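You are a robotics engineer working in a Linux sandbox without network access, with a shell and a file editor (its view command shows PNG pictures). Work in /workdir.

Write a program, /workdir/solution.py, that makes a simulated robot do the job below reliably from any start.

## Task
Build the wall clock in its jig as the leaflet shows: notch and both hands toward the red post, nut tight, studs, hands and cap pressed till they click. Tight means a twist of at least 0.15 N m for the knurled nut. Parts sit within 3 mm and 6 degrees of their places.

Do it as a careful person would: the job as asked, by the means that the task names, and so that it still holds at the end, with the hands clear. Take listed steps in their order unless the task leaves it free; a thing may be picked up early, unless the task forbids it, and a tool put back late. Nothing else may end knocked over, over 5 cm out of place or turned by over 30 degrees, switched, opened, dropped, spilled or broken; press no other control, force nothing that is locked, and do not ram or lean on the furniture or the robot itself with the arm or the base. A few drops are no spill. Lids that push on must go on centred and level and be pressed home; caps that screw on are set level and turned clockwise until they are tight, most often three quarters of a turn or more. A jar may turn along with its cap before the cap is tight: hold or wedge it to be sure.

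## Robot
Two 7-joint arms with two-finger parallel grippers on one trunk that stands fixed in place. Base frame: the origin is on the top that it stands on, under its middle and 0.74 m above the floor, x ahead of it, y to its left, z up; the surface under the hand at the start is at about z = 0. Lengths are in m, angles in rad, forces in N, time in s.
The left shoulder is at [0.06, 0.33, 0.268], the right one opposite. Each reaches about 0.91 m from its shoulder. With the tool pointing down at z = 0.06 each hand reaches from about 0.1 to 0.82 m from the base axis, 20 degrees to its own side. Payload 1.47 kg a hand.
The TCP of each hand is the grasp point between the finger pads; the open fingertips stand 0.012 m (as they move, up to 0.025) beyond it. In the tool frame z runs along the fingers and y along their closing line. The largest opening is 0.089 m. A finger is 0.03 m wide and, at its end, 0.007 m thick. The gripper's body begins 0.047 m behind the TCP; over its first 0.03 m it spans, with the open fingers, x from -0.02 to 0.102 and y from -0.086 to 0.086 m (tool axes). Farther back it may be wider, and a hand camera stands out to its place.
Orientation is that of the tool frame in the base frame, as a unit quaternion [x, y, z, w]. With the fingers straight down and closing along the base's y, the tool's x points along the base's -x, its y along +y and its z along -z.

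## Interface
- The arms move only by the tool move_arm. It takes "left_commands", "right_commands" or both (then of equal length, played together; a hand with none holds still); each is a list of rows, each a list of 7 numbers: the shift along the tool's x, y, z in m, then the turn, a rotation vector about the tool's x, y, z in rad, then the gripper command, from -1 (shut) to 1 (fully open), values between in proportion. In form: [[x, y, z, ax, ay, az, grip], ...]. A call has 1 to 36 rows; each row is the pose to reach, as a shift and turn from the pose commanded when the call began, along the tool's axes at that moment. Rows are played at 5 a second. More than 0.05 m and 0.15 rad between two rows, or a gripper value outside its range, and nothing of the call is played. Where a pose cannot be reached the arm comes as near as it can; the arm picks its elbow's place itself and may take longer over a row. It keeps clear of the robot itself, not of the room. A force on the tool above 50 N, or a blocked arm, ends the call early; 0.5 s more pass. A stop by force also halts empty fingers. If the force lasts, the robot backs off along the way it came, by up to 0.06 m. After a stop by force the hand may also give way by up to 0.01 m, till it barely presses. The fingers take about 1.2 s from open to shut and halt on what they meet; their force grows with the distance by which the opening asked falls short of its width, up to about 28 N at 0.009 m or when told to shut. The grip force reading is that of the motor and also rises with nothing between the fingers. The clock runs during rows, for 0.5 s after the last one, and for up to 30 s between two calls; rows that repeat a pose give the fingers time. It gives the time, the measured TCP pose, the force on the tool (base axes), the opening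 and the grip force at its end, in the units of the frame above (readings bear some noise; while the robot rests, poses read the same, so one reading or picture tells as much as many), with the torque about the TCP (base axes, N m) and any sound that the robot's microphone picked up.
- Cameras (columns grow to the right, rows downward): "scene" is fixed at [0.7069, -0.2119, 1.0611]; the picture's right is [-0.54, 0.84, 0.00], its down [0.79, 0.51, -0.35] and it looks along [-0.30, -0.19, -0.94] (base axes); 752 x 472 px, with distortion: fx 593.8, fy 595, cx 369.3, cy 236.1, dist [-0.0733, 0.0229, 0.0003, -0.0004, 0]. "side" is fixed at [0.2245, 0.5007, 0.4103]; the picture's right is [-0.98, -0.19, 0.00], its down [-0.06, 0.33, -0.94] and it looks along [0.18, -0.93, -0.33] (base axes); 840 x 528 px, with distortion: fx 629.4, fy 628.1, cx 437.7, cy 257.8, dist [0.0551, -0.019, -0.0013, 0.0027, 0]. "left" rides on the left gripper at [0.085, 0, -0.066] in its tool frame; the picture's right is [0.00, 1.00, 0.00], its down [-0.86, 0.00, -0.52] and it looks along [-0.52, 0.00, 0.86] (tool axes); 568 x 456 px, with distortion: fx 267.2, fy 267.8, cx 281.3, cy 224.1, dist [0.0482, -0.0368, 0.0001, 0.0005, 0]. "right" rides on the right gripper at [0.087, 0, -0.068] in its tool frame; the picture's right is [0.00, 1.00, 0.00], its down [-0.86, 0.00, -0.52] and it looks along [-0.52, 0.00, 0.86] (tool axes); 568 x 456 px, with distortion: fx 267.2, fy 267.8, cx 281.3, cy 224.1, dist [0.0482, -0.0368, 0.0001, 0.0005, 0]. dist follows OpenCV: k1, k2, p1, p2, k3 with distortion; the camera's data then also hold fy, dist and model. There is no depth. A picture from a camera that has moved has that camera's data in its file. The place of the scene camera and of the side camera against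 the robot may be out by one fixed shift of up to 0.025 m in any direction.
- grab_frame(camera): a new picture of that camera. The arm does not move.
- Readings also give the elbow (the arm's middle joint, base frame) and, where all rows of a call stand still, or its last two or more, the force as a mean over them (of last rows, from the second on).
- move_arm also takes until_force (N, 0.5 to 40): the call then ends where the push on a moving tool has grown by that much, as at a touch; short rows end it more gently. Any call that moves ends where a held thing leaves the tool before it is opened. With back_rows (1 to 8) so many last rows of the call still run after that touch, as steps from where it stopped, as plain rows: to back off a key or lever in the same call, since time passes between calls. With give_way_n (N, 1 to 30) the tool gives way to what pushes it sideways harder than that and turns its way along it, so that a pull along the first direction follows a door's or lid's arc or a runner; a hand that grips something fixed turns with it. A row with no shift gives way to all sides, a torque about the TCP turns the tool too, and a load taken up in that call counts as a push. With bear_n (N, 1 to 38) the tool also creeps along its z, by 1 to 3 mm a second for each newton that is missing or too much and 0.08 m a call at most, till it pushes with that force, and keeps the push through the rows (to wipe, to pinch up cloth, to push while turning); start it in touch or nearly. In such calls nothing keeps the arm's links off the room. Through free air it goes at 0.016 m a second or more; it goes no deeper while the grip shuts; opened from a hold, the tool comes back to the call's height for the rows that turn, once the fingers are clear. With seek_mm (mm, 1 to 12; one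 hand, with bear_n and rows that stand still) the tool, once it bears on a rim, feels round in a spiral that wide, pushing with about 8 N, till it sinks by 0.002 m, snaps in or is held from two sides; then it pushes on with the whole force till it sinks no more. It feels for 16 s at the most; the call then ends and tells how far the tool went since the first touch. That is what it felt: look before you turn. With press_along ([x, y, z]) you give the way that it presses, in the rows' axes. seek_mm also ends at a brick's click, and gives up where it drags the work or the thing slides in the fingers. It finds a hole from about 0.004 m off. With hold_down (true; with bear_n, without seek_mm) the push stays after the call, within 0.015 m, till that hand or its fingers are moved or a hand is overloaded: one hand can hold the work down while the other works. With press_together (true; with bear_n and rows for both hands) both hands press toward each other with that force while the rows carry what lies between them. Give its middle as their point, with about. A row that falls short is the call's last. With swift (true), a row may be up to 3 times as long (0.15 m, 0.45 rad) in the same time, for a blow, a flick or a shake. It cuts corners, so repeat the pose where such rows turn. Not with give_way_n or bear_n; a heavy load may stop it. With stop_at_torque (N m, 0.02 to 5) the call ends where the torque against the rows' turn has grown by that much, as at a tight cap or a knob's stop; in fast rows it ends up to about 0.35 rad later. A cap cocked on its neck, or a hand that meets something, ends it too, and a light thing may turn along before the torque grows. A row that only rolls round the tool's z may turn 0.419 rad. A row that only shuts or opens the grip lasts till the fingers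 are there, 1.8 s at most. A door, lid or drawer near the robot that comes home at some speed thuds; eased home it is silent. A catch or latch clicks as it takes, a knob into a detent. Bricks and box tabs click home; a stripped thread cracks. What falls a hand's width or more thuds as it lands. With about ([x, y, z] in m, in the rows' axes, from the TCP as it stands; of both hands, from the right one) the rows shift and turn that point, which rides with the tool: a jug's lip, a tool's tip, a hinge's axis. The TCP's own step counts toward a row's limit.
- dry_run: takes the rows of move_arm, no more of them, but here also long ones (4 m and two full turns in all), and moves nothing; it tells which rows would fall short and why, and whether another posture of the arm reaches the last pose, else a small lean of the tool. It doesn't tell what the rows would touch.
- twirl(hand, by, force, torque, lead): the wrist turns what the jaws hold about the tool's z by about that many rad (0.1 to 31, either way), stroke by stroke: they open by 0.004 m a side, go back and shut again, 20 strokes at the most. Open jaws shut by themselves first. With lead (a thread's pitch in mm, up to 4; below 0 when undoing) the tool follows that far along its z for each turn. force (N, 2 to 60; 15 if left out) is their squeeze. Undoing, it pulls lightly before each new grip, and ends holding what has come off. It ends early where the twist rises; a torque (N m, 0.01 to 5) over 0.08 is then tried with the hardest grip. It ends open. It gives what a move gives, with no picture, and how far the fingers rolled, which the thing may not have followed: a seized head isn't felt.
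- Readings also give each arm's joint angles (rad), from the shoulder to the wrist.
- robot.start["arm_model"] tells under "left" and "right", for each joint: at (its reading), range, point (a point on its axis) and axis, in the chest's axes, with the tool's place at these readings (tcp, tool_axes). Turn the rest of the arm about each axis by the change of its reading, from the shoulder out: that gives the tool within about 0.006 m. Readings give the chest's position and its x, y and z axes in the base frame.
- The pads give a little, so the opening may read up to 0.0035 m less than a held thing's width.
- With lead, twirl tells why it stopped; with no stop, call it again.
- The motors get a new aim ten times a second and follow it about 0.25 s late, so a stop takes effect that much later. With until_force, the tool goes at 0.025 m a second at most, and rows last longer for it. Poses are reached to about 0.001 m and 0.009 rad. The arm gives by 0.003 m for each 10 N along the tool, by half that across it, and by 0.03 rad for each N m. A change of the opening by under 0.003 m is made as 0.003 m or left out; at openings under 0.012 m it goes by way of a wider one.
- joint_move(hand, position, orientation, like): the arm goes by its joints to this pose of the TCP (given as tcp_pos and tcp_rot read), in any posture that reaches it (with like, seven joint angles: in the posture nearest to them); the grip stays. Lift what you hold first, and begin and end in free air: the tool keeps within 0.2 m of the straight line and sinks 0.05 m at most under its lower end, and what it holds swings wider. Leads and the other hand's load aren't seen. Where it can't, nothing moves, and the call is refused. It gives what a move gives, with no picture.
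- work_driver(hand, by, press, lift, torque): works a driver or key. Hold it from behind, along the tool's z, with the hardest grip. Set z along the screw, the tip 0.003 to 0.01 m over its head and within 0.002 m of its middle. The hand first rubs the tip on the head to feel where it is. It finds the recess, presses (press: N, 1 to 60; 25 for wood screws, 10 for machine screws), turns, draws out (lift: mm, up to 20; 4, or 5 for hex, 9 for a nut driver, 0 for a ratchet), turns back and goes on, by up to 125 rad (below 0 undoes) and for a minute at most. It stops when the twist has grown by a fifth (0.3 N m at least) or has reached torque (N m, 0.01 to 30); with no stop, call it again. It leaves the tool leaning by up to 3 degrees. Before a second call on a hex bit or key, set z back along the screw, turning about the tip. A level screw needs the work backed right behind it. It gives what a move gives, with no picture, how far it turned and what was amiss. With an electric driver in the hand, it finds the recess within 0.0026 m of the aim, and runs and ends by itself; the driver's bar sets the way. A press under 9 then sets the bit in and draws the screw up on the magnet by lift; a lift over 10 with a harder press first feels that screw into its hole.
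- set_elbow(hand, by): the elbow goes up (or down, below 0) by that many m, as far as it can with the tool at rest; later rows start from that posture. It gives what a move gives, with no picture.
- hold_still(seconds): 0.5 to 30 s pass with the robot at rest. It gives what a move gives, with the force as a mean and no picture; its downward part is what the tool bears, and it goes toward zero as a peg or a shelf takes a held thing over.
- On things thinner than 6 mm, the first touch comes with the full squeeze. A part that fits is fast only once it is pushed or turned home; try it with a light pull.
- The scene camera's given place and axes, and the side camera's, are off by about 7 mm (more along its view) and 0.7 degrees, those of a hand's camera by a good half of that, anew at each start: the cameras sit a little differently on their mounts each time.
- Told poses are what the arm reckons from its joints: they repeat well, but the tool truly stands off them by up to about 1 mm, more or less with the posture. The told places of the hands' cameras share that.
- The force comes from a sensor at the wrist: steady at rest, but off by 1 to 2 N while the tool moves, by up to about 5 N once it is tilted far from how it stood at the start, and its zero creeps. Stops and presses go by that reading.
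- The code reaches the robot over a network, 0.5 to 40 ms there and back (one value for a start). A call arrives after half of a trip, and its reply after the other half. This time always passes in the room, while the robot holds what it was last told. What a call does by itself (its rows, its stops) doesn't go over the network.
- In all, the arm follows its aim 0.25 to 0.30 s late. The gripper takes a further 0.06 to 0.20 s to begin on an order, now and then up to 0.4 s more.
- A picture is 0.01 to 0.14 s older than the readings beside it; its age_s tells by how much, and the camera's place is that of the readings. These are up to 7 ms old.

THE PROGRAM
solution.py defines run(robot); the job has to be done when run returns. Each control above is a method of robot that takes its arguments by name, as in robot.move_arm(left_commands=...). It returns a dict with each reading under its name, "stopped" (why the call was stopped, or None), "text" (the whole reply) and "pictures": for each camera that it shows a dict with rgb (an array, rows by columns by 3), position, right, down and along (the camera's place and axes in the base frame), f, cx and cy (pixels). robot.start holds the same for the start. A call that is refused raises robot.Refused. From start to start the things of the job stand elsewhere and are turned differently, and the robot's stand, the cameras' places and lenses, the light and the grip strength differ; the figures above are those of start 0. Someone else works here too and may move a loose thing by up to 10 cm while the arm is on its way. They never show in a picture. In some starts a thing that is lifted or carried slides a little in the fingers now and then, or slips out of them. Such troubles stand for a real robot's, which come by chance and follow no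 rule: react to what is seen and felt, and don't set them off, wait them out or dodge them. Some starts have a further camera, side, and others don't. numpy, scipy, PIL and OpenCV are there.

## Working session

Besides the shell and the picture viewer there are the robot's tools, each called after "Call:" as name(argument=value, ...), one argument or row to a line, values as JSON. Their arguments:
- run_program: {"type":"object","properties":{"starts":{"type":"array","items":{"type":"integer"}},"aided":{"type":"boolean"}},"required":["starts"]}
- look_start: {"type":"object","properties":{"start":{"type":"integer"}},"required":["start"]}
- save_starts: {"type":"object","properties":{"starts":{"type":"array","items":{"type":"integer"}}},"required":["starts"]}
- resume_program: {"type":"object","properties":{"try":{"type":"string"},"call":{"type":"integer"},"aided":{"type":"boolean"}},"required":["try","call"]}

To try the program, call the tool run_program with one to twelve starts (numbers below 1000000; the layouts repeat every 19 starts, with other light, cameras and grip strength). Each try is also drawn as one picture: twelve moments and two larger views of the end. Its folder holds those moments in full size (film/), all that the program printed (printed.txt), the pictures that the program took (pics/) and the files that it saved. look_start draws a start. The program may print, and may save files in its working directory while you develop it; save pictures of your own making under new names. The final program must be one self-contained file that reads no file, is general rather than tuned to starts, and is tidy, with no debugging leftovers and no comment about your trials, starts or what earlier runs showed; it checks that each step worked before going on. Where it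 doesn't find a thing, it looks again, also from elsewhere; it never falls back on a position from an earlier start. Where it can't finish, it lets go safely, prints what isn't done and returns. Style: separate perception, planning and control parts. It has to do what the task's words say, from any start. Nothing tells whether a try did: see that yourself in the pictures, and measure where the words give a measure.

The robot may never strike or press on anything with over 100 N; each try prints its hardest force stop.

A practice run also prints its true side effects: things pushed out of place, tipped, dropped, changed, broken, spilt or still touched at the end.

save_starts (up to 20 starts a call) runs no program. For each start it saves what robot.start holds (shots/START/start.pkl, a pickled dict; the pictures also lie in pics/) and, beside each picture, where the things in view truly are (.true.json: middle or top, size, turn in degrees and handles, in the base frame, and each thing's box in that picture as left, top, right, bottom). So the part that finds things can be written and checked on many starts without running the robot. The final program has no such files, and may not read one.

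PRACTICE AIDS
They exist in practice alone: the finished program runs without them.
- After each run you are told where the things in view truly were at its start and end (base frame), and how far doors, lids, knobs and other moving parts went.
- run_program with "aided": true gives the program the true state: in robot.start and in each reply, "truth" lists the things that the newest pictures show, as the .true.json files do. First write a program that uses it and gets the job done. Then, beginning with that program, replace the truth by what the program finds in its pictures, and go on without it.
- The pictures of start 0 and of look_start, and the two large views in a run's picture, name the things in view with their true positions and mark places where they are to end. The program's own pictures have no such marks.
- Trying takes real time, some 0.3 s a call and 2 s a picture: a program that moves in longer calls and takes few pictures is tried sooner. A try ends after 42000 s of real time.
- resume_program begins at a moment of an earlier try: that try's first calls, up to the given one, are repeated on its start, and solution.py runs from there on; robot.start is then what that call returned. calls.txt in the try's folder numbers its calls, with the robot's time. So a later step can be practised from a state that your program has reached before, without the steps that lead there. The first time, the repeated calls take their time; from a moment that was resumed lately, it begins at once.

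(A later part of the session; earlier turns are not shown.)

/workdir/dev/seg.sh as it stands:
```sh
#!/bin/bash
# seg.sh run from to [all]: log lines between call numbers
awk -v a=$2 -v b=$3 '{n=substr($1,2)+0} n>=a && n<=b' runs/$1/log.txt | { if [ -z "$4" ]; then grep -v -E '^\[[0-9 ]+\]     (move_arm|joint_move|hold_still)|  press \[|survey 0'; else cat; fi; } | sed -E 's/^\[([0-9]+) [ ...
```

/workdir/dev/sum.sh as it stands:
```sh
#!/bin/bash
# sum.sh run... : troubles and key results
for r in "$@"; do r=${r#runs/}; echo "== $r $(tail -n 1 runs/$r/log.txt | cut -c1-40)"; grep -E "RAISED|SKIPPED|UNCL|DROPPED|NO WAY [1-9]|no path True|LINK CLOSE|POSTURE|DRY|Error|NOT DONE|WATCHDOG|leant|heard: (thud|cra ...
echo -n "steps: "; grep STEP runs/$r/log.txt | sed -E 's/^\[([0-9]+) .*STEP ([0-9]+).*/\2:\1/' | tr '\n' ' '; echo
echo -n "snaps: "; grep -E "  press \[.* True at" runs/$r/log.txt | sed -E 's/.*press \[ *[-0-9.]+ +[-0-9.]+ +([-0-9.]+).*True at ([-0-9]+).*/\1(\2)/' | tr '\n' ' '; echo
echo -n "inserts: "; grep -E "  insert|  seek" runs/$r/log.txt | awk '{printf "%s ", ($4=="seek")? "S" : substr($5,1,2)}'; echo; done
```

Call:
run_program(
  starts=[30,31,32,33,35,37,21,22,34,36,45,48],
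  aided=true,
)

```text
start 30: the program ran to its end; ended at 1213 s after 799 calls; force stops 0; side effects: none; picture: runs/036_start30/film.png
truly, at the start (base frame, m): steel hanger middle [0.139, 0.2, 0.023], turned 131.0 degrees; rubber washer middle [0.278, 0.319, 0.024], turned -139.0 degrees; poured clock face middle [0.587, 0.592, 0.043], turned -113.0 degrees; brass washer middle [0.239, 0.285, 0.023], turned -139.0 degrees; knurled nut middle [0.566, 0.334, 0.005], turned -67.0 degrees; hour stud middle [0.036, 0.135, 0.006], turned -98.0 degrees; hour stud middle [0.32, 0.063, 0.006], turned 173.0 degrees; hour stud middle [0.482, 0.204, 0.006], turned -30.0 degrees; hour stud middle [0.384, 0.212, 0.006], turned 172.0 degrees; short hour hand middle [0.295, 0.259, 0.026], turned 131.0 degrees; long minute hand middle [0.204, 0.18, 0.026], turned 131.0 degrees; white cap middle [0.288, 0.479, 0.006], turned 161.0 degrees; leaflet middle [0.574, 0.118, 0.133], turned -136.0 degrees; clock movement middle [0.428, 0.393, 0.075], turned -135.0 degrees; parts board middle [0.206, 0.25, 0.011], turned -139.0 degrees
truly, at the end (base frame, m): steel hanger middle [0.443, 0.378, 0.062], turned -135.0 degrees; rubber washer middle [0.427, 0.393, 0.064], turned -15.0 degrees; poured clock face middle [0.427, 0.393, 0.068], turned -135.0 degrees; brass washer middle [0.427, 0.393, 0.072], turned 14.0 degrees; knurled nut middle [0.427, 0.392, 0.078], turned -68.0 degrees; hour stud middle [0.484, 0.337, 0.074], turned 144.0 degrees; hour stud middle [0.371, 0.337, 0.074], turned 59.0 degrees; hour stud middle [0.484, 0.45, 0.074], turned 84.0 degrees; hour stud middle [0.371, 0.45, 0.074], turned 74.0 degrees; short hour hand middle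 [0.439, 0.381, 0.089], turned -135.0 degrees; long minute hand middle [0.446, 0.374, 0.096], turned -135.0 degrees; white cap middle [0.427, 0.392, 0.106], turned 146.0 degrees; clock movement middle [0.427, 0.392, 0.075], turned -135.0 degrees; parts board middle [0.206, 0.25, 0.011], turned -139.0 degrees; drying stand middle [0.587, 0.592, 0.02], turned -113.0 degrees; leaflet middle [0.574, 0.118, 0.133], turned -136.0 degrees

start 31: the program ran to its end; ended at 1617 s after 1018 calls; force stops 0; side effects: clock cap is still touched; picture: runs/036_start31/film.png
truly, at the start (base frame, m): steel hanger middle [0.26, -0.146, 0.023], turned 45.0 degrees; rubber washer middle [0.389, -0.276, 0.024], turned 135.0 degrees; poured clock face middle [0.674, -0.614, 0.043], turned 169.0 degrees; brass washer middle [0.352, -0.239, 0.023], turned 135.0 degrees; knurled nut middle [0.297, -0.383, 0.005], turned -118.0 degrees; hour stud middle [0.185, -0.069, 0.006], turned 63.0 degrees; hour stud middle [0.176, -0.108, 0.006], turned 161.0 degrees; hour stud middle [0.261, -0.361, 0.006], turned -6.0 degrees; hour stud middle [0.451, -0.279, 0.006], turned -154.0 degrees; short hour hand middle [0.33, -0.297, 0.026], turned 45.0 degrees; long minute hand middle [0.245, -0.212, 0.026], turned 45.0 degrees; white cap middle [0.292, -0.111, 0.02], turned -104.0 degrees; leaflet middle [0.325, -0.64, 0.133], turned 132.0 degrees; clock movement middle [0.499, -0.392, 0.075], turned 135.0 degrees; parts board middle [0.315, -0.209, 0.011], turned 135.0 degrees
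truly, at the end (base frame, m): steel hanger middle [0.3, -0.158, 0.02], turned 68.0 degrees; rubber washer middle [0.498, -0.392, 0.064], turned 106.0 degrees; poured clock face middle [0.498, -0.392, 0.068], turned 135.0 degrees; brass washer middle [0.497, -0.392, 0.072], turned 93.0 degrees; knurled nut middle [0.498, -0.392, 0.078], turned -108.0 degrees; hour stud middle [0.441, -0.335, 0.074], turned 104.0 degrees; hour stud middle [0.555, -0.448, 0.074], turned 87.0 degrees; hour stud middle [0.441, -0.448, 0.074], turned 89.0 degrees; hour stud middle [0.554, -0.335, 0.074], turned 120.0 degrees; short hour hand middle [0.486, -0.404, 0.09], turned 135.0 degrees; long minute hand middle [0.479, -0.411, 0.097], turned 135.0 degrees; white cap middle [0.497, -0.392, 0.112], turned -147.0 degrees; clock movement middle [0.498, -0.392, 0.076], turned 135.0 degrees; parts board middle [0.315, -0.209, 0.011], turned 135.0 degrees; leaflet middle [0.325, -0.64, 0.133], turned 132.0 degrees; drying stand middle [0.674, -0.614, 0.02], turned 169.0 degrees
SKIPPED the hanger the hanger is lost
EXC

start 32: the program ran to its end; ended at 1960 s after 1261 calls; force stops 0; side effects: clock hour is still touched; picture: runs/036_start32/film.png
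truly, at the start (base frame, m): steel hanger middle [0.147, 0.015, 0.023], turned 129.0 degrees; rubber washer middle [0.289, 0.13, 0.024], turned -141.0 degrees; poured clock face middle [0.47, 0.443, 0.043], turned -129.0 degrees; brass washer middle [0.249, 0.097, 0.023], turned -141.0 degrees; knurled nut middle [0.4, 0.213, 0.015], turned 147.0 degrees; hour stud middle [0.297, 0.402, 0.006], turned 173.0 degrees; hour stud middle [0.261, 0.304, 0.006], turned 56.0 degrees; hour stud middle [0.375, 0.125, 0.008], turned -119.0 degrees; hour stud middle [0.106, -0.12, 0.006], turned -22.0 degrees; short hour hand middle [0.305, 0.069, 0.026], turned 129.0 degrees; long minute hand middle [0.211, -0.006, 0.026], turned 129.0 degrees; white cap middle [0.414, 0.256, 0.016], turned -124.0 degrees; leaflet middle [0.549, 0.028, 0.133], turned -132.0 degrees; drying stand middle [0.47, 0.443, 0.02], turned -129.0 degrees; clock movement middle [0.357, 0.251, 0.075], turned -135.0 degrees; parts board middle [0.215, 0.063, 0.011], turned -141.0 degrees
truly, at the end (base frame, m): steel hanger middle [0.371, 0.236, 0.062], turned -135.0 degrees; rubber washer middle [0.357, 0.251, 0.064], turned -105.0 degrees; poured clock face middle [0.357, 0.251, 0.068], turned -135.0 degrees; brass washer middle [0.356, 0.251, 0.072], turned -106.0 degrees; knurled nut middle [0.357, 0.251, 0.078], turned 97.0 degrees; hour stud middle [0.413, 0.194, 0.074], turned 161.0 degrees; hour stud middle [0.3, 0.308, 0.074], turned -47.0 degrees; hour stud middle [0.3, 0.194, 0.075], turned -115.0 degrees; hour stud middle [0.291, 0.217, 0.077], turned -171.0 degrees; short hour hand middle [0.368, 0.239, 0.13], turned -135.0 degrees; long minute hand middle [0.211, -0.006, 0.026],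 turned 129.0 degrees; white cap middle [0.541, 0.322, 0.006], turned -109.0 degrees; clock movement middle [0.357, 0.251, 0.075], turned -135.0 degrees; drying stand middle [0.47, 0.443, 0.02], turned -129.0 degrees; parts board middle [0.215, 0.063, 0.011], turned -141.0 degrees; leaflet middle [0.554, 0.027, 0.133], turned -132.0 degrees
SKIPPED hour stud 3 the fingers met something above the stud
SKIPPED hour stud 4 the fingers missed the stud
EXC

start 33: the program ran to its end; ended at 1220 s after 827 calls; force stops 0; side effects: none; picture: runs/036_start33/film.png
truly, at the start (base frame, m): steel hanger middle [0.252, 0.154, 0.023], turned 135.0 degrees; rubber washer middle [0.382, 0.283, 0.024], turned -135.0 degrees; poured clock face middle [0.7, 0.596, 0.043], turned -137.0 degrees; brass washer middle [0.345, 0.246, 0.023], turned -135.0 degrees; knurled nut middle [0.458, 0.003, 0.005], turned 177.0 degrees; hour stud middle [0.188, 0.319, 0.006], turned -94.0 degrees; hour stud middle [0.199, 0.276, 0.006], turned -21.0 degrees; hour stud middle [0.465, 0.358, 0.016], turned 161.0 degrees; hour stud middle [0.502, 0.166, 0.006], turned 156.0 degrees; short hour hand middle [0.403, 0.224, 0.026], turned 135.0 degrees; long minute hand middle [0.318, 0.139, 0.026], turned 135.0 degrees; white cap middle [0.53, 0.236, 0.006], turned 6.0 degrees; clock movement middle [0.498, 0.393, 0.075], turned -135.0 degrees; parts board middle [0.315, 0.209, 0.011], turned -135.0 degrees; leaflet middle [0.708, 0.133, 0.133], turned -135.0 degrees
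truly, at the end (base frame, m): steel hanger middle [0.513, 0.378, 0.062], turned -136.0 degrees; rubber washer middle [0.498, 0.392, 0.064], turned -135.0 degrees; poured clock face middle [0.499, 0.393, 0.068], turned -136.0 degrees; brass washer middle [0.498, 0.393, 0.072], turned -106.0 degrees; knurled nut middle [0.498, 0.393, 0.078], turned -153.0 degrees; hour stud middle [0.556, 0.449, 0.074], turned -7.0 degrees; hour stud middle [0.443, 0.45, 0.074], turned -168.0 degrees; hour stud middle [0.555, 0.336, 0.074], turned 2.0 degrees; short hour hand middle [0.509, 0.381, 0.089], turned -136.0 degrees; long minute hand middle [0.517, 0.374, 0.096], turned -135.0 degrees; white cap middle [0.498, 0.393, 0.106], turned 21.0 degrees; clock movement middle [0.498, 0.393, 0.075], turned -135.0 degrees; parts board middle [0.315, 0.209, 0.011], turned -135.0 degrees; leaflet middle [0.708, 0.133, 0.133], turned -135.0 degrees; drying stand middle [0.7, 0.595, 0.02], turned -137.0 degrees
SKIPPED hour stud 4 the fingers cannot get at a stud

start 35: the program ran to its end; ended at 1234 s after 866 calls; force stops 0; side effects: none; picture: runs/036_start35/film.png
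truly, at the start (base frame, m): steel hanger middle [0.228, 0.187, 0.023], turned 139.0 degrees; rubber washer middle [0.348, 0.325, 0.024], turned -131.0 degrees; poured clock face middle [0.593, 0.708, 0.043], turned -114.0 degrees; brass washer middle [0.314, 0.286, 0.023], turned -131.0 degrees; knurled nut middle [0.384, 0.518, 0.005], turned -153.0 degrees; hour stud middle [0.395, 0.363, 0.006], turned 67.0 degrees; hour stud middle [0.405, 0.436, 0.006], turned 112.0 degrees; hour stud middle [0.237, 0.432, 0.006], turned -22.0 degrees; hour stud middle [0.429, 0.135, 0.006], turned 62.0 degrees; short hour hand middle [0.373, 0.268, 0.026], turned 139.0 degrees; long minute hand middle [0.295, 0.177, 0.026], turned 139.0 degrees; white cap middle [0.17, 0.365, 0.006], turned -127.0 degrees; clock movement middle [0.498, 0.463, 0.075], turned -135.0 degrees; drying stand middle [0.593, 0.708, 0.02], turned -114.0 degrees; parts board middle [0.286, 0.246, 0.011], turned -131.0 degrees
truly, at the end (base frame, m): steel hanger middle [0.512, 0.448, 0.062], turned -136.0 degrees; rubber washer middle [0.497, 0.464, 0.064], turned -106.0 degrees; poured clock face middle [0.498, 0.464, 0.068], turned -135.0 degrees; brass washer middle [0.497, 0.463, 0.072], turned 146.0 degrees; knurled nut middle [0.498, 0.463, 0.078], turned 144.0 degrees; hour stud middle [0.441, 0.521, 0.074], turned 88.0 degrees; hour stud middle [0.441, 0.407, 0.074], turned 115.0 degrees; hour stud middle [0.555, 0.52, 0.074], turned 18.0 degrees; hour stud middle [0.554, 0.407, 0.074], turned -179.0 degrees; short hour hand middle [0.51, 0.452, 0.089], turned -133.0 degrees; long minute hand middle [0.516, 0.444, 0.096], turned -136.0 degrees; white cap middle [0.498, 0.463, 0.106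], turned -156.0 degrees; clock movement middle [0.498, 0.463, 0.075], turned -135.0 degrees; leaflet middle [0.759, 0.27, 0.133], turned -143.0 degrees; parts board middle [0.286, 0.246, 0.011], turned -131.0 degrees; drying stand middle [0.593, 0.708, 0.02], turned -114.0 degrees

start 37: the program ran to its end; ended at 1204 s after 839 calls; force stops 0; side effects: none; picture: runs/036_start37/film.png
truly, at the start (base frame, m): steel hanger middle [0.278, -0.175, 0.023], turned 47.0 degrees; rubber washer middle [0.412, -0.299, 0.024], turned 137.0 degrees; poured clock face middle [0.678, -0.588, 0.043], turned 140.0 degrees; brass washer middle [0.374, -0.263, 0.023], turned 137.0 degrees; knurled nut middle [0.387, -0.377, 0.012], turned 145.0 degrees; hour stud middle [0.248, -0.074, 0.006], turned 101.0 degrees; hour stud middle [0.653, -0.196, 0.006], turned 4.0 degrees; hour stud middle [0.518, -0.097, 0.006], turned -98.0 degrees; hour stud middle [0.297, -0.349, 0.006], turned 119.0 degrees; short hour hand middle [0.354, -0.323, 0.026], turned 47.0 degrees; long minute hand middle [0.266, -0.241, 0.026], turned 47.0 degrees; white cap middle [0.65, -0.394, 0.006], turned 76.0 degrees; clock movement middle [0.534, -0.428, 0.075], turned 135.0 degrees; parts board middle [0.335, -0.235, 0.011], turned 137.0 degrees; leaflet middle [0.267, -0.604, 0.133], turned 121.0 degrees; drying stand middle [0.678, -0.588, 0.02], turned 140.0 degrees
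truly, at the end (base frame, m): steel hanger middle [0.519, -0.442, 0.062], turned 134.0 degrees; rubber washer middle [0.535, -0.427, 0.064], turned 135.0 degrees; poured clock face middle [0.535, -0.428, 0.069], turned 135.0 degrees; brass washer middle [0.534, -0.428, 0.072], turned 135.0 degrees; knurled nut middle [0.534, -0.428, 0.078], turned 158.0 degrees; hour stud middle [0.478, -0.371, 0.074], turned 91.0 degrees; hour stud middle [0.478, -0.485, 0.074], turned 90.0 degrees; hour stud middle [0.591, -0.485, 0.074], turned 90.0 degrees; hour stud middle [0.592, -0.372, 0.074], turned 87.0 degrees; short hour hand middle [0.522, -0.439, 0.089], turned 133.0 degrees; long minute hand middle [0.516, -0.446, 0.096], turned 135.0 degrees; white cap middle [0.52, -0.408, 0.078], turned 123.0 degrees; clock movement middle [0.534, -0.428, 0.075], turned 135.0 degrees; drying stand middle [0.678, -0.588, 0.02], turned 140.0 degrees; parts board middle [0.335, -0.234, 0.011], turned 137.0 degrees; leaflet middle [0.267, -0.604, 0.133], turned 121.0 degrees
Not done: the cap did not click

start 21: the program ran to its end; ended at 1387 s after 948 calls; force stops 1, the hardest at 80 N; side effects: none; picture: runs/036_start21/film.png
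truly, at the start (base frame, m): steel hanger middle [0.134, 0.032, 0.023], turned 132.0 degrees; rubber washer middle [0.269, 0.155, 0.024], turned -138.0 degrees; poured clock face middle [0.401, 0.435, 0.043], turned -130.0 degrees; brass washer middle [0.231, 0.12, 0.023], turned -138.0 degrees; knurled nut middle [0.258, 0.331, 0.005], turned -144.0 degrees; hour stud middle [0.424, 0.337, 0.006], turned 133.0 degrees; hour stud middle [0.366, 0.06, 0.006], turned 159.0 degrees; hour stud middle [0.184, -0.103, 0.006], turned 81.0 degrees; hour stud middle [0.177, 0.287, 0.006], turned 67.0 degrees; short hour hand middle [0.288, 0.096, 0.026], turned 132.0 degrees; long minute hand middle [0.199, 0.015, 0.026], turned 132.0 degrees; white cap middle [0.458, 0.296, 0.006], turned 39.0 degrees; clock movement middle [0.357, 0.251, 0.075], turned -135.0 degrees; drying stand middle [0.401, 0.435, 0.02], turned -130.0 degrees; leaflet middle [0.567, 0.049, 0.133], turned -136.0 degrees
truly, at the end (base frame, m): steel hanger middle [0.371, 0.236, 0.062], turned -137.0 degrees; rubber washer middle [0.357, 0.251, 0.064], turned -108.0 degrees; poured clock face middle [0.356, 0.252, 0.068], turned -135.0 degrees; brass washer middle [0.356, 0.251, 0.072], turned -107.0 degrees; knurled nut middle [0.356, 0.251, 0.078], turned -143.0 degrees; hour stud middle [0.3, 0.309, 0.074], turned -83.0 degrees; hour stud middle [0.412, 0.195, 0.074], turned -33.0 degrees; hour stud middle [0.413, 0.308, 0.074], turned -23.0 degrees; hour stud middle [0.299, 0.196, 0.074], turned -60.0 degrees; short hour hand middle [0.368, 0.24, 0.089], turned -135.0 degrees; long minute hand middle [0.376, 0.233, 0.096], turned -134.0 degrees; white cap middle [0.356, 0.251, 0.106],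 turned 1.0 degrees; clock movement middle [0.356, 0.251, 0.075], turned -135.0 degrees; drying stand middle [0.401, 0.435, 0.02], turned -130.0 degrees; parts board middle [0.199, 0.084, 0.011], turned -138.0 degrees; leaflet middle [0.567, 0.049, 0.133], turned -136.0 degrees

start 22: the program ran to its end; ended at 1191 s after 819 calls; force stops 0; side effects: none; picture: runs/036_start22/film.png
truly, at the start (base frame, m): steel hanger middle [0.217, 0.189, 0.023], turned 135.0 degrees; rubber washer middle [0.346, 0.318, 0.024], turned -135.0 degrees; poured clock face middle [0.686, 0.567, 0.043], turned -132.0 degrees; brass washer middle [0.31, 0.281, 0.023], turned -135.0 degrees; knurled nut middle [0.377, 0.058, 0.005], turned -84.0 degrees; hour stud middle [0.351, 0.483, 0.006], turned 160.0 degrees; hour stud middle [0.294, 0.098, 0.006], turned 28.0 degrees; hour stud middle [0.163, 0.356, 0.006], turned -148.0 degrees; hour stud middle [0.34, 0.421, 0.006], turned -33.0 degrees; short hour hand middle [0.368, 0.259, 0.026], turned 135.0 degrees; long minute hand middle [0.283, 0.174, 0.026], turned 135.0 degrees; white cap middle [0.437, 0.221, 0.006], turned 162.0 degrees; clock movement middle [0.463, 0.428, 0.075], turned -135.0 degrees; parts board middle [0.279, 0.244, 0.011], turned -135.0 degrees; drying stand middle [0.686, 0.567, 0.02], turned -132.0 degrees; leaflet middle [0.674, 0.19, 0.133], turned -145.0 degrees
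truly, at the end (base frame, m): steel hanger middle [0.477, 0.413, 0.062], turned -136.0 degrees; rubber washer middle [0.463, 0.428, 0.064], turned -136.0 degrees; poured clock face middle [0.463, 0.428, 0.068], turned -135.0 degrees; brass washer middle [0.463, 0.427, 0.072], turned 133.0 degrees; knurled nut middle [0.463, 0.428, 0.078], turned -62.0 degrees; hour stud middle [0.52, 0.484, 0.074], turned 13.0 degrees; hour stud middle [0.406, 0.372, 0.074], turned -83.0 degrees; hour stud middle [0.519, 0.371, 0.074], turned 30.0 degrees; hour stud middle [0.407, 0.485, 0.074], turned 50.0 degrees; short hour hand middle [0.474, 0.416, 0.089], turned -135.0 degrees; long minute hand middle [0.481, 0.409, 0.096], turned -136.0 degrees; white cap middle [0.463, 0.428, 0.106], turned 177.0 degrees; clock movement middle [0.463, 0.428, 0.075], turned -135.0 degrees; parts board middle [0.279, 0.244, 0.011], turned -135.0 degrees; leaflet middle [0.674, 0.19, 0.133], turned -145.0 degrees; drying stand middle [0.686, 0.567, 0.02], turned -132.0 degrees

start 34: the program ran to its end; ended at 1325 s after 892 calls; force stops 0; side effects: none; picture: runs/036_start34/film.png
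truly, at the start (base frame, m): steel hanger middle [0.237, -0.195, 0.023], turned 38.0 degrees; rubber washer middle [0.349, -0.339, 0.024], turned 128.0 degrees; poured clock face middle [0.673, -0.604, 0.043], turned 100.0 degrees; brass washer middle [0.317, -0.298, 0.023], turned 128.0 degrees; knurled nut middle [0.182, -0.339, 0.005], turned -138.0 degrees; hour stud middle [0.432, -0.343, 0.006], turned 112.0 degrees; hour stud middle [0.473, -0.53, 0.006], turned -35.0 degrees; hour stud middle [0.466, -0.08, 0.006], turned 55.0 degrees; hour stud middle [0.527, -0.224, 0.006], turned -79.0 degrees; short hour hand middle [0.288, -0.354, 0.026], turned 38.0 degrees; long minute hand middle [0.214, -0.259, 0.026], turned 38.0 degrees; white cap middle [0.289, -0.276, 0.02], turned 179.0 degrees; clock movement middle [0.463, -0.428, 0.075], turned 135.0 degrees; leaflet middle [0.374, -0.705, 0.133], turned 128.0 degrees; parts board middle [0.284, -0.264, 0.011], turned 128.0 degrees
truly, at the end (base frame, m): steel hanger middle [0.448, -0.442, 0.062], turned 134.0 degrees; rubber washer middle [0.462, -0.427, 0.064], turned 106.0 degrees; poured clock face middle [0.463, -0.428, 0.068], turned 135.0 degrees; brass washer middle [0.463, -0.428, 0.072], turned 134.0 degrees; knurled nut middle [0.463, -0.427, 0.078], turned -179.0 degrees; hour stud middle [0.407, -0.371, 0.074], turned 72.0 degrees; hour stud middle [0.52, -0.371, 0.074], turned 144.0 degrees; hour stud middle [0.52, -0.485, 0.074], turned 80.0 degrees; hour stud middle [0.406, -0.484, 0.074], turned 53.0 degrees; short hour hand middle [0.451, -0.439, 0.089], turned 134.0 degrees; long minute hand middle [0.444, -0.446, 0.096], turned 135.0 degrees; white cap middle [0.463, -0.427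, 0.106], turned 119.0 degrees; clock movement middle [0.463, -0.427, 0.075], turned 135.0 degrees; parts board middle [0.284, -0.264, 0.011], turned 128.0 degrees; leaflet middle [0.374, -0.705, 0.133], turned 128.0 degrees; drying stand middle [0.673, -0.604, 0.02], turned 100.0 degrees

start 36: the program ran to its end; ended at 1295 s after 879 calls; force stops 0; side effects: none; picture: runs/036_start36/film.png
truly, at the start (base frame, m): steel hanger middle [0.189, -0.146, 0.023], turned 45.0 degrees; rubber washer middle [0.318, -0.276, 0.024], turned 135.0 degrees; poured clock face middle [0.645, -0.452, 0.043], turned 171.0 degrees; brass washer middle [0.281, -0.239, 0.023], turned 135.0 degrees; knurled nut middle [0.218, -0.308, 0.012], turned -19.0 degrees; hour stud middle [0.524, -0.327, 0.006], turned -161.0 degrees; hour stud middle [0.382, -0.458, 0.016], turned 86.0 degrees; hour stud middle [0.113, -0.25, 0.006], turned 24.0 degrees; hour stud middle [0.472, -0.128, 0.006], turned 107.0 degrees; short hour hand middle [0.259, -0.297, 0.026], turned 45.0 degrees; long minute hand middle [0.174, -0.212, 0.026], turned 45.0 degrees; white cap middle [0.364, -0.029, 0.006], turned 36.0 degrees; leaflet middle [0.22, -0.601, 0.133], turned 133.0 degrees; clock movement middle [0.428, -0.392, 0.075], turned 135.0 degrees; parts board middle [0.244, -0.209, 0.011], turned 135.0 degrees; drying stand middle [0.645, -0.452, 0.02], turned 171.0 degrees
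truly, at the end (base frame, m): steel hanger middle [0.413, -0.406, 0.062], turned 136.0 degrees; rubber washer middle [0.428, -0.391, 0.064], turned 135.0 degrees; poured clock face middle [0.428, -0.391, 0.068], turned 135.0 degrees; brass washer middle [0.428, -0.391, 0.072], turned -5.0 degrees; knurled nut middle [0.428, -0.392, 0.078], turned 10.0 degrees; hour stud middle [0.484, -0.334, 0.074], turned -60.0 degrees; hour stud middle [0.371, -0.334, 0.074], turned -40.0 degrees; hour stud middle [0.485, -0.447, 0.074], turned -96.0 degrees; hour stud middle [0.371, -0.448, 0.074], turned 10.0 degrees; short hour hand middle [0.416, -0.403, 0.089], turned 135.0 degrees; long minute hand middle [0.409, -0.41, 0.096], turned 135.0 degrees; white cap middle [0.428, -0.392, 0.106], turned -9.0 degrees; clock movement middle [0.428, -0.392, 0.075], turned 135.0 degrees; leaflet middle [0.22, -0.601, 0.133], turned 133.0 degrees; drying stand middle [0.645, -0.452, 0.02], turned 171.0 degrees; parts board middle [0.244, -0.209, 0.011], turned 135.0 degrees

start 45: the program ran to its end; ended at 2158 s after 1573 calls; force stops 0; side effects: clock mark is still touched; picture: runs/036_start45/film.png
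truly, at the start (base frame, m): steel hanger middle [0.205, 0.104, 0.023], turned 135.0 degrees; rubber washer middle [0.335, 0.232, 0.024], turned -135.0 degrees; poured clock face middle [0.505, 0.538, 0.043], turned -166.0 degrees; brass washer middle [0.298, 0.196, 0.023], turned -135.0 degrees; knurled nut middle [0.26, -0.014, 0.005], turned -105.0 degrees; hour stud middle [0.131, 0.217, 0.006], turned 160.0 degrees; hour stud middle [0.372, 0.307, 0.016], turned -104.0 degrees; hour stud middle [0.072, 0.043, 0.006], turned -67.0 degrees; hour stud middle [0.069, 0.088, 0.006], turned -66.0 degrees; short hour hand middle [0.357, 0.173, 0.026], turned 135.0 degrees; long minute hand middle [0.271, 0.089, 0.026], turned 135.0 degrees; white cap middle [0.28, 0.349, 0.006], turned -16.0 degrees; leaflet middle [0.613, 0.092, 0.133], turned -141.0 degrees; clock movement middle [0.428, 0.322, 0.075], turned -135.0 degrees; parts board middle [0.268, 0.158, 0.011], turned -135.0 degrees
truly, at the end (base frame, m): steel hanger middle [0.443, 0.308, 0.062], turned -134.0 degrees; rubber washer middle [0.427, 0.322, 0.064], turned -93.0 degrees; poured clock face middle [0.428, 0.322, 0.068], turned -135.0 degrees; brass washer middle [0.428, 0.322, 0.072], turned -106.0 degrees; knurled nut middle [0.428, 0.322, 0.078], turned -84.0 degrees; hour stud middle [0.176, 0.011, 0.006], turned -92.0 degrees; hour stud middle [0.427, 0.127, 0.006], turned 163.0 degrees; hour stud middle [0.072, 0.043, 0.006], turned -67.0 degrees; hour stud middle [0.069, 0.088, 0.006], turned -66.0 degrees; short hour hand middle [0.357, 0.173, 0.026], turned 135.0 degrees; long minute hand middle [0.271, 0.089, 0.026], turned 135.0 degrees; white cap middle [0.28, 0.349, 0.006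], turned -16.0 degrees; parts board middle [0.268, 0.158, 0.011], turned -135.0 degrees; clock movement middle [0.428, 0.322, 0.075], turned -135.0 degrees; leaflet middle [0.613, 0.092, 0.133], turned -141.0 degrees
SKIPPED hour stud 1 no stud could be taken
SKIPPED hour stud 2 no stud could be taken
EXC

start 48: the program ran to its end; ended at 1370 s after 953 calls; force stops 0; side effects: none; picture: runs/036_start48/film.png
truly, at the start (base frame, m): steel hanger middle [0.297, -0.101, 0.023], turned 19.0 degrees; rubber washer middle [0.357, -0.274, 0.024], turned 109.0 degrees; poured clock face middle [0.697, -0.592, 0.043], turned 160.0 degrees; brass washer middle [0.34, -0.225, 0.023], turned 109.0 degrees; knurled nut middle [0.576, -0.333, 0.005], turned -109.0 degrees; hour stud middle [0.52, -0.472, 0.016], turned 61.0 degrees; hour stud middle [0.536, -0.408, 0.016], turned 153.0 degrees; hour stud middle [0.231, -0.309, 0.006], turned -144.0 degrees; hour stud middle [0.521, -0.257, 0.006], turned -173.0 degrees; short hour hand middle [0.295, -0.268, 0.026], turned 19.0 degrees; long minute hand middle [0.255, -0.154, 0.026], turned 19.0 degrees; white cap middle [0.568, -0.472, 0.006], turned 41.0 degrees; clock movement middle [0.463, -0.428, 0.075], turned 135.0 degrees; parts board middle [0.32, -0.181, 0.011], turned 109.0 degrees; leaflet middle [0.278, -0.676, 0.133], turned 148.0 degrees
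truly, at the end (base frame, m): steel hanger middle [0.447, -0.443, 0.062], turned 134.0 degrees; rubber washer middle [0.463, -0.427, 0.064], turned 76.0 degrees; poured clock face middle [0.462, -0.427, 0.068], turned 136.0 degrees; brass washer middle [0.462, -0.428, 0.072], turned 75.0 degrees; knurled nut middle [0.463, -0.428, 0.078], turned -175.0 degrees; hour stud middle [0.405, -0.372, 0.074], turned 91.0 degrees; hour stud middle [0.406, -0.485, 0.074], turned 73.0 degrees; hour stud middle [0.518, -0.37, 0.074], turned 45.0 degrees; hour stud middle [0.519, -0.483, 0.074], turned 81.0 degrees; short hour hand middle [0.451, -0.439, 0.089], turned 135.0 degrees; long minute hand middle [0.444, -0.447, 0.096], turned 136.0 degrees; white cap middle [0.463, -0.428, 0.106], turned 55.0 degrees; clock movement middle [0.463, -0.428, 0.075], turned 135.0 degrees; leaflet middle [0.278, -0.676, 0.133], turned 148.0 degrees; parts board middle [0.32, -0.181, 0.011], turned 109.0 degrees; drying stand middle [0.697, -0.592, 0.02], turned 160.0 degrees
```

```bash
cd /workdir
bash dev/sum.sh 036_start31 036_start32 036_start33 036_start37 036_start21 036_start45 | cut -c1-200
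```

```text
== 036_start31 
81 RAISED the fingers missed the stud
101 RAISED the fingers met something above the stud
126 LINK CLOSE 3.39 solid 5 ball 2 [ 0.731 -0.471 0.017 2.911 0.012 0.7 1.524]
127 POSTURE differs 2.159 [ 0.621 -0.408 -0.007 2.824 -0.007 0.726 1.192]
128 RAISED the hanger slipped out of the fingers
129 LINK CLOSE -12.27 solid 5 ball 2 [ 0.618 -0.531 -0.002 2.752 -0.002 0.92 1.19 ]
129 DROPPED hanger at [ -27.08 -283.63 84.16]
130 LINK CLOSE -11.16 solid 5 ball 2 [ 0.618 -0.527 -0.002 2.751 -0.002 0.92 1.19 ]
131 LINK CLOSE -11.16 solid 5 ball 2 [ 0.618 -0.527 -0.002 2.751 -0.002 0.92 1.19 ]
137 RAISED the hanger is lost
137 RAISED the hanger is lost
137 SKIPPED the hanger
267 POSTURE differs 0.412 [-0.555 0.01 0.412 2.265 0. 0.866 2.215]
843 RAISED the cap did not go on
939 RAISED the cap did not go on
1018 WATCHDOG
 for shortfall in job.build(): print('Not done:', shortfall); log('NOT DONE', shortfall) #DBG
steps: 0:0 1:51 2:102 3:108 4:137 5:167 6:207 7:237 8:274 9:303 10:396 11:480 12:567 13:656 14:697 15:748 
snaps: 23.(13) 29.3(-7) 31.4(8) 21.9(-7) 13.3(-1) 22.2(2) 
inserts: ru cl cl br nu st st st st st st st ho mi ca S ca S ca S ca S ca S ca S ca S ca S ca S ca S ca S ca S ca S ca S ca S ca S ca S ca S ca S ca S ca S ca S ca S 
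== 036_start32 
141 RAISED the stud has moved
527 RAISED a stud did not stay in its hole
528 DROPPED stud at [ 0.86 -80.75 71.27]
629 NO WAY 8 8
672 RAISED a stud was not found
889 RAISED the fingers met something above the stud
898 RAISED the fingers met something above the stud
907 RAISED the fingers met something above the stud
908 SKIPPED hour stud 3
981 NO WAY 8 8
1024 RAISED a stud was not found
1099 NO WAY 8 8
1142 RAISED a stud was not found
1217 NO WAY 8 8
1217 NO WAY 16 0
1221 NO WAY 7 0
1239 RAISED the fingers missed the stud
1240 SKIPPED hour stud 4
1261 WATCHDOG
 for shortfall in job.build(): print('Not done:', shortfall); log('NOT DONE', shortfall) #DBG
steps: 0:0 1:49 2:263 3:269 4:301 5:334 6:378 7:411 8:447 9:474 10:761 11:843 12:908 13:1240 
snaps: 33.2(-6) 40.4(-7) 
inserts: ha ru cl cl cl br nu S st st st st st st 
== 036_start33 [826 1220 1819] END
81 RAISED the fingers met something above the stud
101 RAISED the fingers met something above the stud
397 NO WAY 36 0
400 NO WAY 18 0
415 LINK CLOSE 3.05 solid 3 ball 9 [ 1.105 0.794 0.117 2.403 2.635 -1.042 0.113]
421 LINK CLOSE 1.05 solid 3 ball 9 [ 1.093 0.77 0.147 2.37 2.655 -1.101 0.099]
653 POSTURE differs 0.281 [ 0.068 0.031 0.307 2.251 -0.648 1.208 -0.848]
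660 RAISED the fingers cannot get at a stud
669 RAISED the fingers cannot get at a stud
678 RAISED the fingers cannot get at a stud
679 SKIPPED hour stud 4
steps: 0:0 1:53 2:102 3:108 4:139 5:171 6:204 7:235 8:268 9:295 10:397 11:539 12:652 13:679 14:720 15:762 
snaps: 22.2(5) 31.3(10) 39.2(-3) 13.3(3) 24.3(1) 20.5(2) 
inserts: ha ru cl br nu S st st st st st st st st st st ho mi S ca 
== 036_start37 [838 1204 1879] END
84 RAISED the cap slipped out of the fingers
85 DROPPED cap at [-200.05 19.88 40.13]
87 move_arm p [ 688.4 -299. 155.3] F [-0.2 0.1 -0.5] w 29.9 heard: thud
125 LINK CLOSE 0.18 solid 5 ball 2 [ 0.625 -0.487 -0.01 2.918 -0.005 0.712 1.363]
289 RAISED the nut slipped out of the fingers
290 DROPPED nut at [-135.81 -182.6 36.81]
533 POSTURE differs 0.314 [ 0.03 -0.028 0.309 2.454 0.087 0.703 1.234]
831 UNCLICKED the cap
838 NOT DONE the cap did not click
steps: 0:0 1:50 2:104 3:110 4:140 5:171 6:205 7:241 8:341 9:368 10:450 11:532 12:612 13:673 14:716 15:763 
snaps: 39.7(12) 27.9(-5) 24.6(11) 34.9(-8) 25.8(-3) 24.1(0) 
inserts: ha ru cl br nu S st st st st st st st ho mi ca S ca S 
== 036_start21 [947 1387 2129] END
37 NO WAY 8 8
93 RAISED the fingers cannot get at a stud
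131 RAISED the fingers cannot get at a stud
332 NO WAY 36 0
335 NO WAY 18 0
338 RAISED the fingers cannot get at a stud
518 NO WAY 12 0
627 NO WAY 36 0
631 NO WAY 18 0
646 RAISED the stud has moved
647 NO WAY 36 0
648 POSTURE differs 0.267 [-0.141 0.049 -0.293 2.578 -2.047 -0.536 0.323]
648 RAISED the arm ran into something
649 NO WAY 36 0
653 NO WAY 18 0
700 NO WAY 36 0
705 NO WAY 18 0
steps: 0:0 1:44 2:132 3:138 4:170 5:205 6:243 7:274 8:305 9:332 10:425 11:514 12:627 13:802 14:846 15:886 
snaps: 27.4(-11) 33.1(-11) 34.7(-9) 34.8(9) 15.8(-1) 18.6(3) 14.7(-0) 
inserts: ha ru S cl br S nu S st st st st st st st st ho S mi ca 
== 036_start45 
293 NO WAY 36 0
296 NO WAY 18 0
432 RAISED no stud could be taken
574 RAISED no stud could be taken
722 RAISED no stud could be taken
723 SKIPPED hour stud 1
869 RAISED no stud could be taken
1010 RAISED no stud could be taken
1154 RAISED no stud could be taken
1155 SKIPPED hour stud 2
1298 RAISED no stud could be taken
1442 RAISED no stud could be taken
1573 WATCHDOG
 for shortfall in job.build(): print('Not done:', shortfall); log('NOT DONE', shortfall) #DBG
steps: 0:0 1:57 2:94 3:100 4:130 5:163 6:205 7:236 8:266 9:293 10:723 11:1155 
snaps: 
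inserts: ha ru S cl cl br S nu 
```

```bash
cd /workdir && bash dev/sum.sh 036_start30 036_start35 036_start22 036_start34 036_start36 036_start48 | grep -v ^steps | cut -c1-200
```

```text
== 036_start30 [798 1213 1867] END
62 POSTURE differs 0.429 [-0.48 -0.002 0.48 2.73 0.642 1.478 -2.873]
snaps: 21.6(8) 30.4(8) 31.9(3) 28.8(-4) 15.2(-6) 20.5(-3) 12.5(0) 
inserts: ha ha ru cl cl cl br nu S st st st st st st st ho S mi ca 
== 036_start35 [865 1234 1854] END
774 NO WAY 36 0
777 NO WAY 18 0
snaps: 30.9(4) 31.2(9) 26.2(11) 17.9(15) 29.3(-0) 17.5(1) 23.8(0) 
inserts: ha ru cl br nu S st st st st st st st st st ho mi ca 
== 036_start22 [818 1191 1838] END
311 NO WAY 35 0
314 NO WAY 18 0
snaps: 30.(5) 22.(12) 25.5(9) 32.1(-11) 21.7(5) 15.9(11) 25.1(-1) 
inserts: ha ru cl br nu st st st st st st st st ho mi ca 
== 036_start34 [891 1325 1988] END
324 NO WAY 36 0
327 NO WAY 18 0
snaps: 33.(9) 27.2(-6) 32.7(13) 24.4(-10) 16.(0) 17.4(-1) 27.8(0) 
inserts: ha ru S cl br nu S st st st st st st st ho mi ca S 
== 036_start36 [878 1295 1986] END
69 NO WAY 13 0
620 NO WAY 36 0
623 NO WAY 18 0
774 POSTURE differs 0.251 [ 1.461 -0.04 -0.403 2.728 2.14 -0.478 -0.702]
snaps: 21.3(-10) 20.7(11) 37.4(-13) 23.2(1) 17.(-0) 19.1(2) 24.2(-0) 
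inserts: ha ru cl br nu st st st st st st st st st st ho S mi S ca S ca S ca S 
== 036_start48 [952 1370 1955] END
103 RAISED the hand met something on its way to a part
322 RAISED the fingers missed the nut
snaps: 21.9(6) 31.9(-7) 36.7(6) 25.2(-13) 20.4(5) 20.5(-0) 21.(3) 
inserts: ha ru cl br nu S st st st st st st st ho mi ca 
```

```bash
cd /workdir && W=260 bash dev/seg.sh 036_start21 636 652 all | cut -c1-260; ls runs/036_start21 | grep -E "^06[3-5]" | tr '\n' ' '; sed -n '1,99p' src/30_planning.py
```

```text
636 joint_move p [338.2 34.7 135.1] F [0.2 0.6 0.2] w 20.3 
637 joint_move p [612.2 175.4 194.7] F [ 0.5 0.7 -0.2] w 20.3 
638 joint_move p [488.3 397.7 164.5] F [ 0.6 0.5 -0.2] w 20.3 
639 joint_move p [274.9 415.9 54.9] F [0.2 0.2 0. ] w 20.3 
640 joint_move p [225.6 358.3 28.3] F [0.7 0.9 2.8] w 20.3 
642 hold_still {'seconds': 0.5} p [225.8 358.3 28.3] F [0.1 1. 3.2] w 20.3 
644 move_arm {'until_force': 6} p [194.1 312.4 44.8] F [ 0.1 0.4 -0.3] w 20.3 
645 hold_still {'seconds': 0.5} p [194.2 312.6 44.7] F [ 0.1 0.3 -0.2] w 20.3 
646 relocate [-0.18 0.63 -0.71] [-1.046 0.438 -0.311] 0.456
646 TRUTH hour stud tool [-38.8 46.5 -44.5] jig [-56.4 49.7 0.3] yaw -27 tilt 92 93 [0.0, 0.012]
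646 RAISED the stud has moved
646 TROUBLE hour stud 4 the stud has moved 
647 move_arm p [193.8 312.9 158. ] F [0.2 0.3 0.1] w 20.3 
647 NO WAY 36 0
648 joint_move p [413.7 308.8 101.9] OFF [ 19.91 54.12 -10.88] 0.201 F [-8.7 3.7 3. ] w 22.3 stops so far: 1, the hardest at 80 N | stopped (left hand): the force on the tool passed its limit at 80 N (the readings are from after the stop)
648 POSTURE differs 0.267 [-0.141 0.049 -0.293 2.578 -2.047 -0.536 0.323]
648 RAISED the arm ran into something
648 TROUBLE hour stud 4 the arm ran into something 
649 move_arm p [417. 306.7 159.4] OFF [ 2.98 -3.31 0.06] 0.025 F [0.4 0.5 0.2] w 19.6 stops so far: 1, the hardest at 80 N
649 NO WAY 36 0
650 joint_move p [487.6 463.5 171.8] F [0.3 0. 0. ] w 19.6 stops so far: 1, the hardest at 80 N
651 joint_move p [226.2 317.2 116.9] F [0.3 0.1 0. ] w 19.6 stops so far: 1, the hardest at 80 N
652 hold_still {'seconds': 0.5} p [226.5 317.6 116.8] F [ 0.4 0.1 -0.2] w 19.6 stops so far: 1, the hardest at 80 N
0631_inspect.pkl 0634_inspect.pkl 0643_aside.pkl 0646_hover.pkl 0653_inspect.pkl 0658_inspect.pkl # ======================================================================================================================
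# Planning
# ======================================================================================================================

class Kinematics:
    """Forward and inverse kinematics of one arm, for many postures at a time."""

    def __init__(self, start, side):
        model = start["arm_model"][side]
        chest = make_pose(start["chest position"], np.array(start["chest axes"], float).T)
        self.reference = np.array(model["at"], float)
        self.limits = np.array(model["range"], float)
        self.points = place(chest, model["point"])
        self.axes = unit(np.array(model["axis"], float) @ chest[:3, :3].T)
        self.shoulder = self.points[0]
        self.tool = chest @ make_pose(model["tcp"], Rotation.from_matrix(np.array(model["tool_axes"]).T).as_matrix())
        self.cross = np.cross(self.axes[:, None], -np.eye(3))
        elbow, wrist = self.points[3], self.points[5]
        forearm = self.axes[4] * ((elbow - wrist) @ self.axes[4])
        self.link_balls = [(2, self.shoulder + share * (self.points[2] - self.shoulder), 0.075) for share in (0.4, 0.7)]
        self.link_balls += [(3, elbow, 0.105), (3, wrist + 0.85 * forearm, 0.075)]
        self.link_balls += [(4, wrist + share * forearm, 0.06) for share in (0.6, 0.4, 0.2)]
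        self.link_balls += [(5, wrist + share * self.axes[5], 0.048) for share in (-0.04, 0.0, 0.04)]

    def links(self, postures):
        """How each link has moved away from the reference posture: (n, 7, 4, 4)."""
        angles = (np.atleast_2d(postures) - self.reference)[..., None, None]
        steps = np.tile(np.eye(4), (len(angles), 7, 1, 1))
        steps[..., :3, :3] += np.sin(angles) * self.cross + (1 - np.cos(angles)) * (self.cross @ self.cross)
        steps[..., :3, 3] = self.points - np.einsum("njab,jb->nja", steps[..., :3, :3], self.points)
        for joint in range(1, 7):
            steps[:, joint] = steps[:, joint - 1] @ steps[:, joint]
        return steps

    def forward(self, postures):
        return self.links(postures)[:, 6] @ self.tool

    def balls(self, postures, tool_balls):
        """Centres (n, m, 3) and radii (m) of the spheres that fill the arm's links and then the tool."""
        links = self.links(postures)
        tools = links[:, 6] @ self.tool
        on_links = np.stack([links[:, j, :3, :3] @ point + links[:, j, :3, 3] for j, point, _ in self.link_balls], 1)
        on_tool = np.einsum("nab,mb->nma", tools[:, :3, :3], tool_balls[:, :3]) + tools[:, None, :3, 3]
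        return np.concatenate([on_links, on_tool], 1), np.r_[[r for _, _, r in self.link_balls], tool_balls[:, 3]]

    def jacobian(self, links, tips):
        """How the joints move and turn the tool's tip; turns count as the way of a point 0.25 m out."""
        axes = np.einsum("njab,jb->nja", links[..., :3, :3], self.axes)
        points = np.einsum("njab,jb->nja", links[..., :3, :3], self.points) + links[..., :3, 3]
        return np.concatenate([np.cross(axes, tips[:, None] - points), 0.25 * axes], 2).transpose(0, 2, 1)

    def compliance(self, posture):
        """The matrix that tells how far the TCP shifts and turns under a force and a torque."""
        jacobian = self.jacobian(self.links(posture), self.forward(posture)[:, :3, 3])[0] * np.repeat([1, 4], 3)[:, None]
        return 1.35e-3 * jacobian @ jacobian.T + np.diag(np.repeat([2.2e-4, 0.03], 3))

    def solve(self, targets, seeds, steps=45, settle=0.12):
        """Postures for the target poses, from one seed each, and whether they reach them."""
        postures = np.array(seeds, float)
        low, high = self.limits.T
        for step in range(steps):
            links = self.links(postures)
            tools = links[:, 6] @ self.tool
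            error = np.c_[targets[:, :3, 3] - tools[:, :3, 3],
                          0.25 * turn_of(targets[:, :3, :3] @ tools[:, :3, :3].transpose(0, 2, 1))]
            jacobian = self.jacobian(links, tools[:, :3, 3])
            wish = np.maximum(low + 0.45 - postures, 0) - np.maximum(postures - high + 0.45, 0)
            wish[:, 2] -= settle * (postures[:, 2] - seeds[:, 2])
            wish *= step < steps - 8
            rest = error - np.einsum("nij,nj->ni", jacobian, wish)
            weights = np.linalg.solve(jacobian @ jacobian.transpose(0, 2, 1) + 2e-4 * np.eye(6), rest[..., None])
            change = wish + (jacobian.transpose(0, 2, 1) @ weights)[..., 0]
            change /= np.maximum(1, np.abs(change).max(1, keepdims=True) / 0.4)
            postures = np.clip(postures + change, low + 0.08, high - 0.08)
        return postures, np.linalg.norm(error, axis=1) < 5e-4

    def seeds(self, target):
        """Elbow-up postures that face the target, with the wrist set in various ways."""
        wrist = place(target, (0, 0, -0.25)) - self.shoulder
        facing = np.arctan2(wrist[1], wrist[0]) * np.sign(self.axes[0, 2])
        wrists = [(0.0, 1.2)] if target[2, 2] < -0.8 else [(0.0, 1.2), (0.0, -0.6), (1.5, 1.2), (-1.5, 1.2)]
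        shapes = [(0.0, 0.1, swivel, 2.0, roll, pitch) for swivel in (0.0, -0.7, 0.7) for roll, pitch in wrists]
        if np.hypot(*wrist[:2]) < 0.3:  # close in, the hand hangs under the forearm
            shapes += [(-side * 1.2 * swivel, -0.4, side * swivel, 2.7, -side * (3.1 - swivel), -0.7)
                       for side in (-1, 1) for swivel in (0.4, 0.8)]
        return np.array([(facing + shape[0], *shape[1:], spin) for shape in shapes for spin in (-2.0, 0.0, 2.0)])


class Planner:
    """Finds postures and joint paths that keep the arm, the gripper and its load clear of the room."""

    LINK_MARGIN = 0.012

    def __init__(self, kinematics):
        self.kinematics = kinematics
        shoulder = kinematics.shoulder
        self.own_base = [Column(shoulder, 0.068, 0, 0.17), Ball(shoulder, 0.105)]
        self.no_hand_zone = [Column(shoulder, 0.072, 0, 0.17), Column(shoulder, 0.089, 0.05, 0.17), Ball(shoulder, 0.137)]
```

```bash
cd /workdir && head -3 runs/036_start21/calls.txt | cut -c1-300; sed -n '645,652p' runs/036_start21/calls.txt | cut -c1-420; cat dev/off.py | head -60; cat dev/t44.py 2>/dev/null | head -20
```

```text
1 2.7 s joint_move
2 4.5 s move_arm
3 6.5 s joint_move
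645 1014.6 s hold_still
646 1014.6 s grab_frame
647 1016.4 s move_arm
648 1019.0 s joint_move
649 1020.2 s move_arm
650 1023.1 s joint_move
651 1025.2 s joint_move
652 1026.2 s hold_still
from dv import *
def tp(t,dy=0,z=0): return flat_pose(t['centre'][0],t['centre'][1],np.radians(t['yaw']+dy),z)
class Fake:
    def __init__(s,k): s.start=pickle.load(open(f'/workdir/shots/{k}/start.pkl','rb'))
def world(k):
    T=tr.truth(k); b=Bench(tjig(k)); r=Fake(k)
    if k==16:
        vs=[View(p,tool=Arm(r,c).pose if c in('left','right') else None) for c,p in r.start['pictures'].items()]
        b.jig=b.shaft=max((search([v],JIG_MARKS,(-.1,-.85),(.9,.85),np.radians([-45,-135]))[0] for v in vs),key=lambda x:x[0])[1]
    arm=min((Arm(r,s) for s in ('left','right')),key=lambda a:np.linalg.norm(a.kinematics.shoulder-b.jig[:3,3]))
    b.board=tp(T['parts board'][0],90) if 'parts board' in T else b.jig@flat_pose(0,-.25)
    b.leaflet=tp(T['leaflet'][0],90)@flat_pose(-.0935,0) if 'leaflet' in T else b.jig@flat_pose(.2,0)
    b.face=tp(T['poured clock face'][0],90,.0465); b.stand=b.face[:2,3]
    b.waiting={p:b.board@flat_pose(*p.slot,RIDGE_TOP) for p in BOARD_PARTS}
    sh=arm.kinematics.shoulder*(1,-1,1); b.other_arm=[Column(sh,.1,0,.37)]
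    for n,B in (('hour stud',STUD_BODY),('knurled nut',NUT_BODY),('white cap',CAP_BODY)):
        for t in T.get(n,[]):
            c=np.array(t['centre']); tl=np.radians(t['tilt']); y=np.radians(t['yaw'])
            if B is NUT_BODY and tl>.3:
                so=[jig_solids(b.jig)[0],board_solids(b.board)[0]]; q=c*(1,1,0)+.005*Z; g=[distance_to(so,q+1e-4*a)-distance_to(so,q) for a in (X,Y)]; y=np.arctan2(g[1],g[0])
            ax=heading(y)*np.sin(tl)+Z*np.cos(tl)
            b.loose.append(Item(B,axis_pose(B,c+(.003*ax if B is STUD_BODY else 0),ax)))
    return Rig(arm,b)
from off import *
job=sol._restore(Fake(6),'/workdir/runs/034_start25/state_01.pk'); rig=job.rig; face=job.bench.face
for ang in (20,30,40,55):
    a=np.radians(ang); ways=list(itertools.product((1,-1),(0,np.pi),(0,.3,-.3)))
    ch=[[notch_hook(face,sh*a,h,*w) for sh,h in ((0,.02),(.5,.007),(1,.007))] for w in ways]
    print(ang,rig.rate(ch,.002,.05)[0].round(1))
for lean in (0,.3,-.3):
    T=notch_hook(np.eye(4),0,-.007,1,0,lean); print(lean, mm(place(T,[(x,0,fingertip(.05)-b) for x in (-.015,.015) for b in (0,.008)]))[:,::2].tolist())
```

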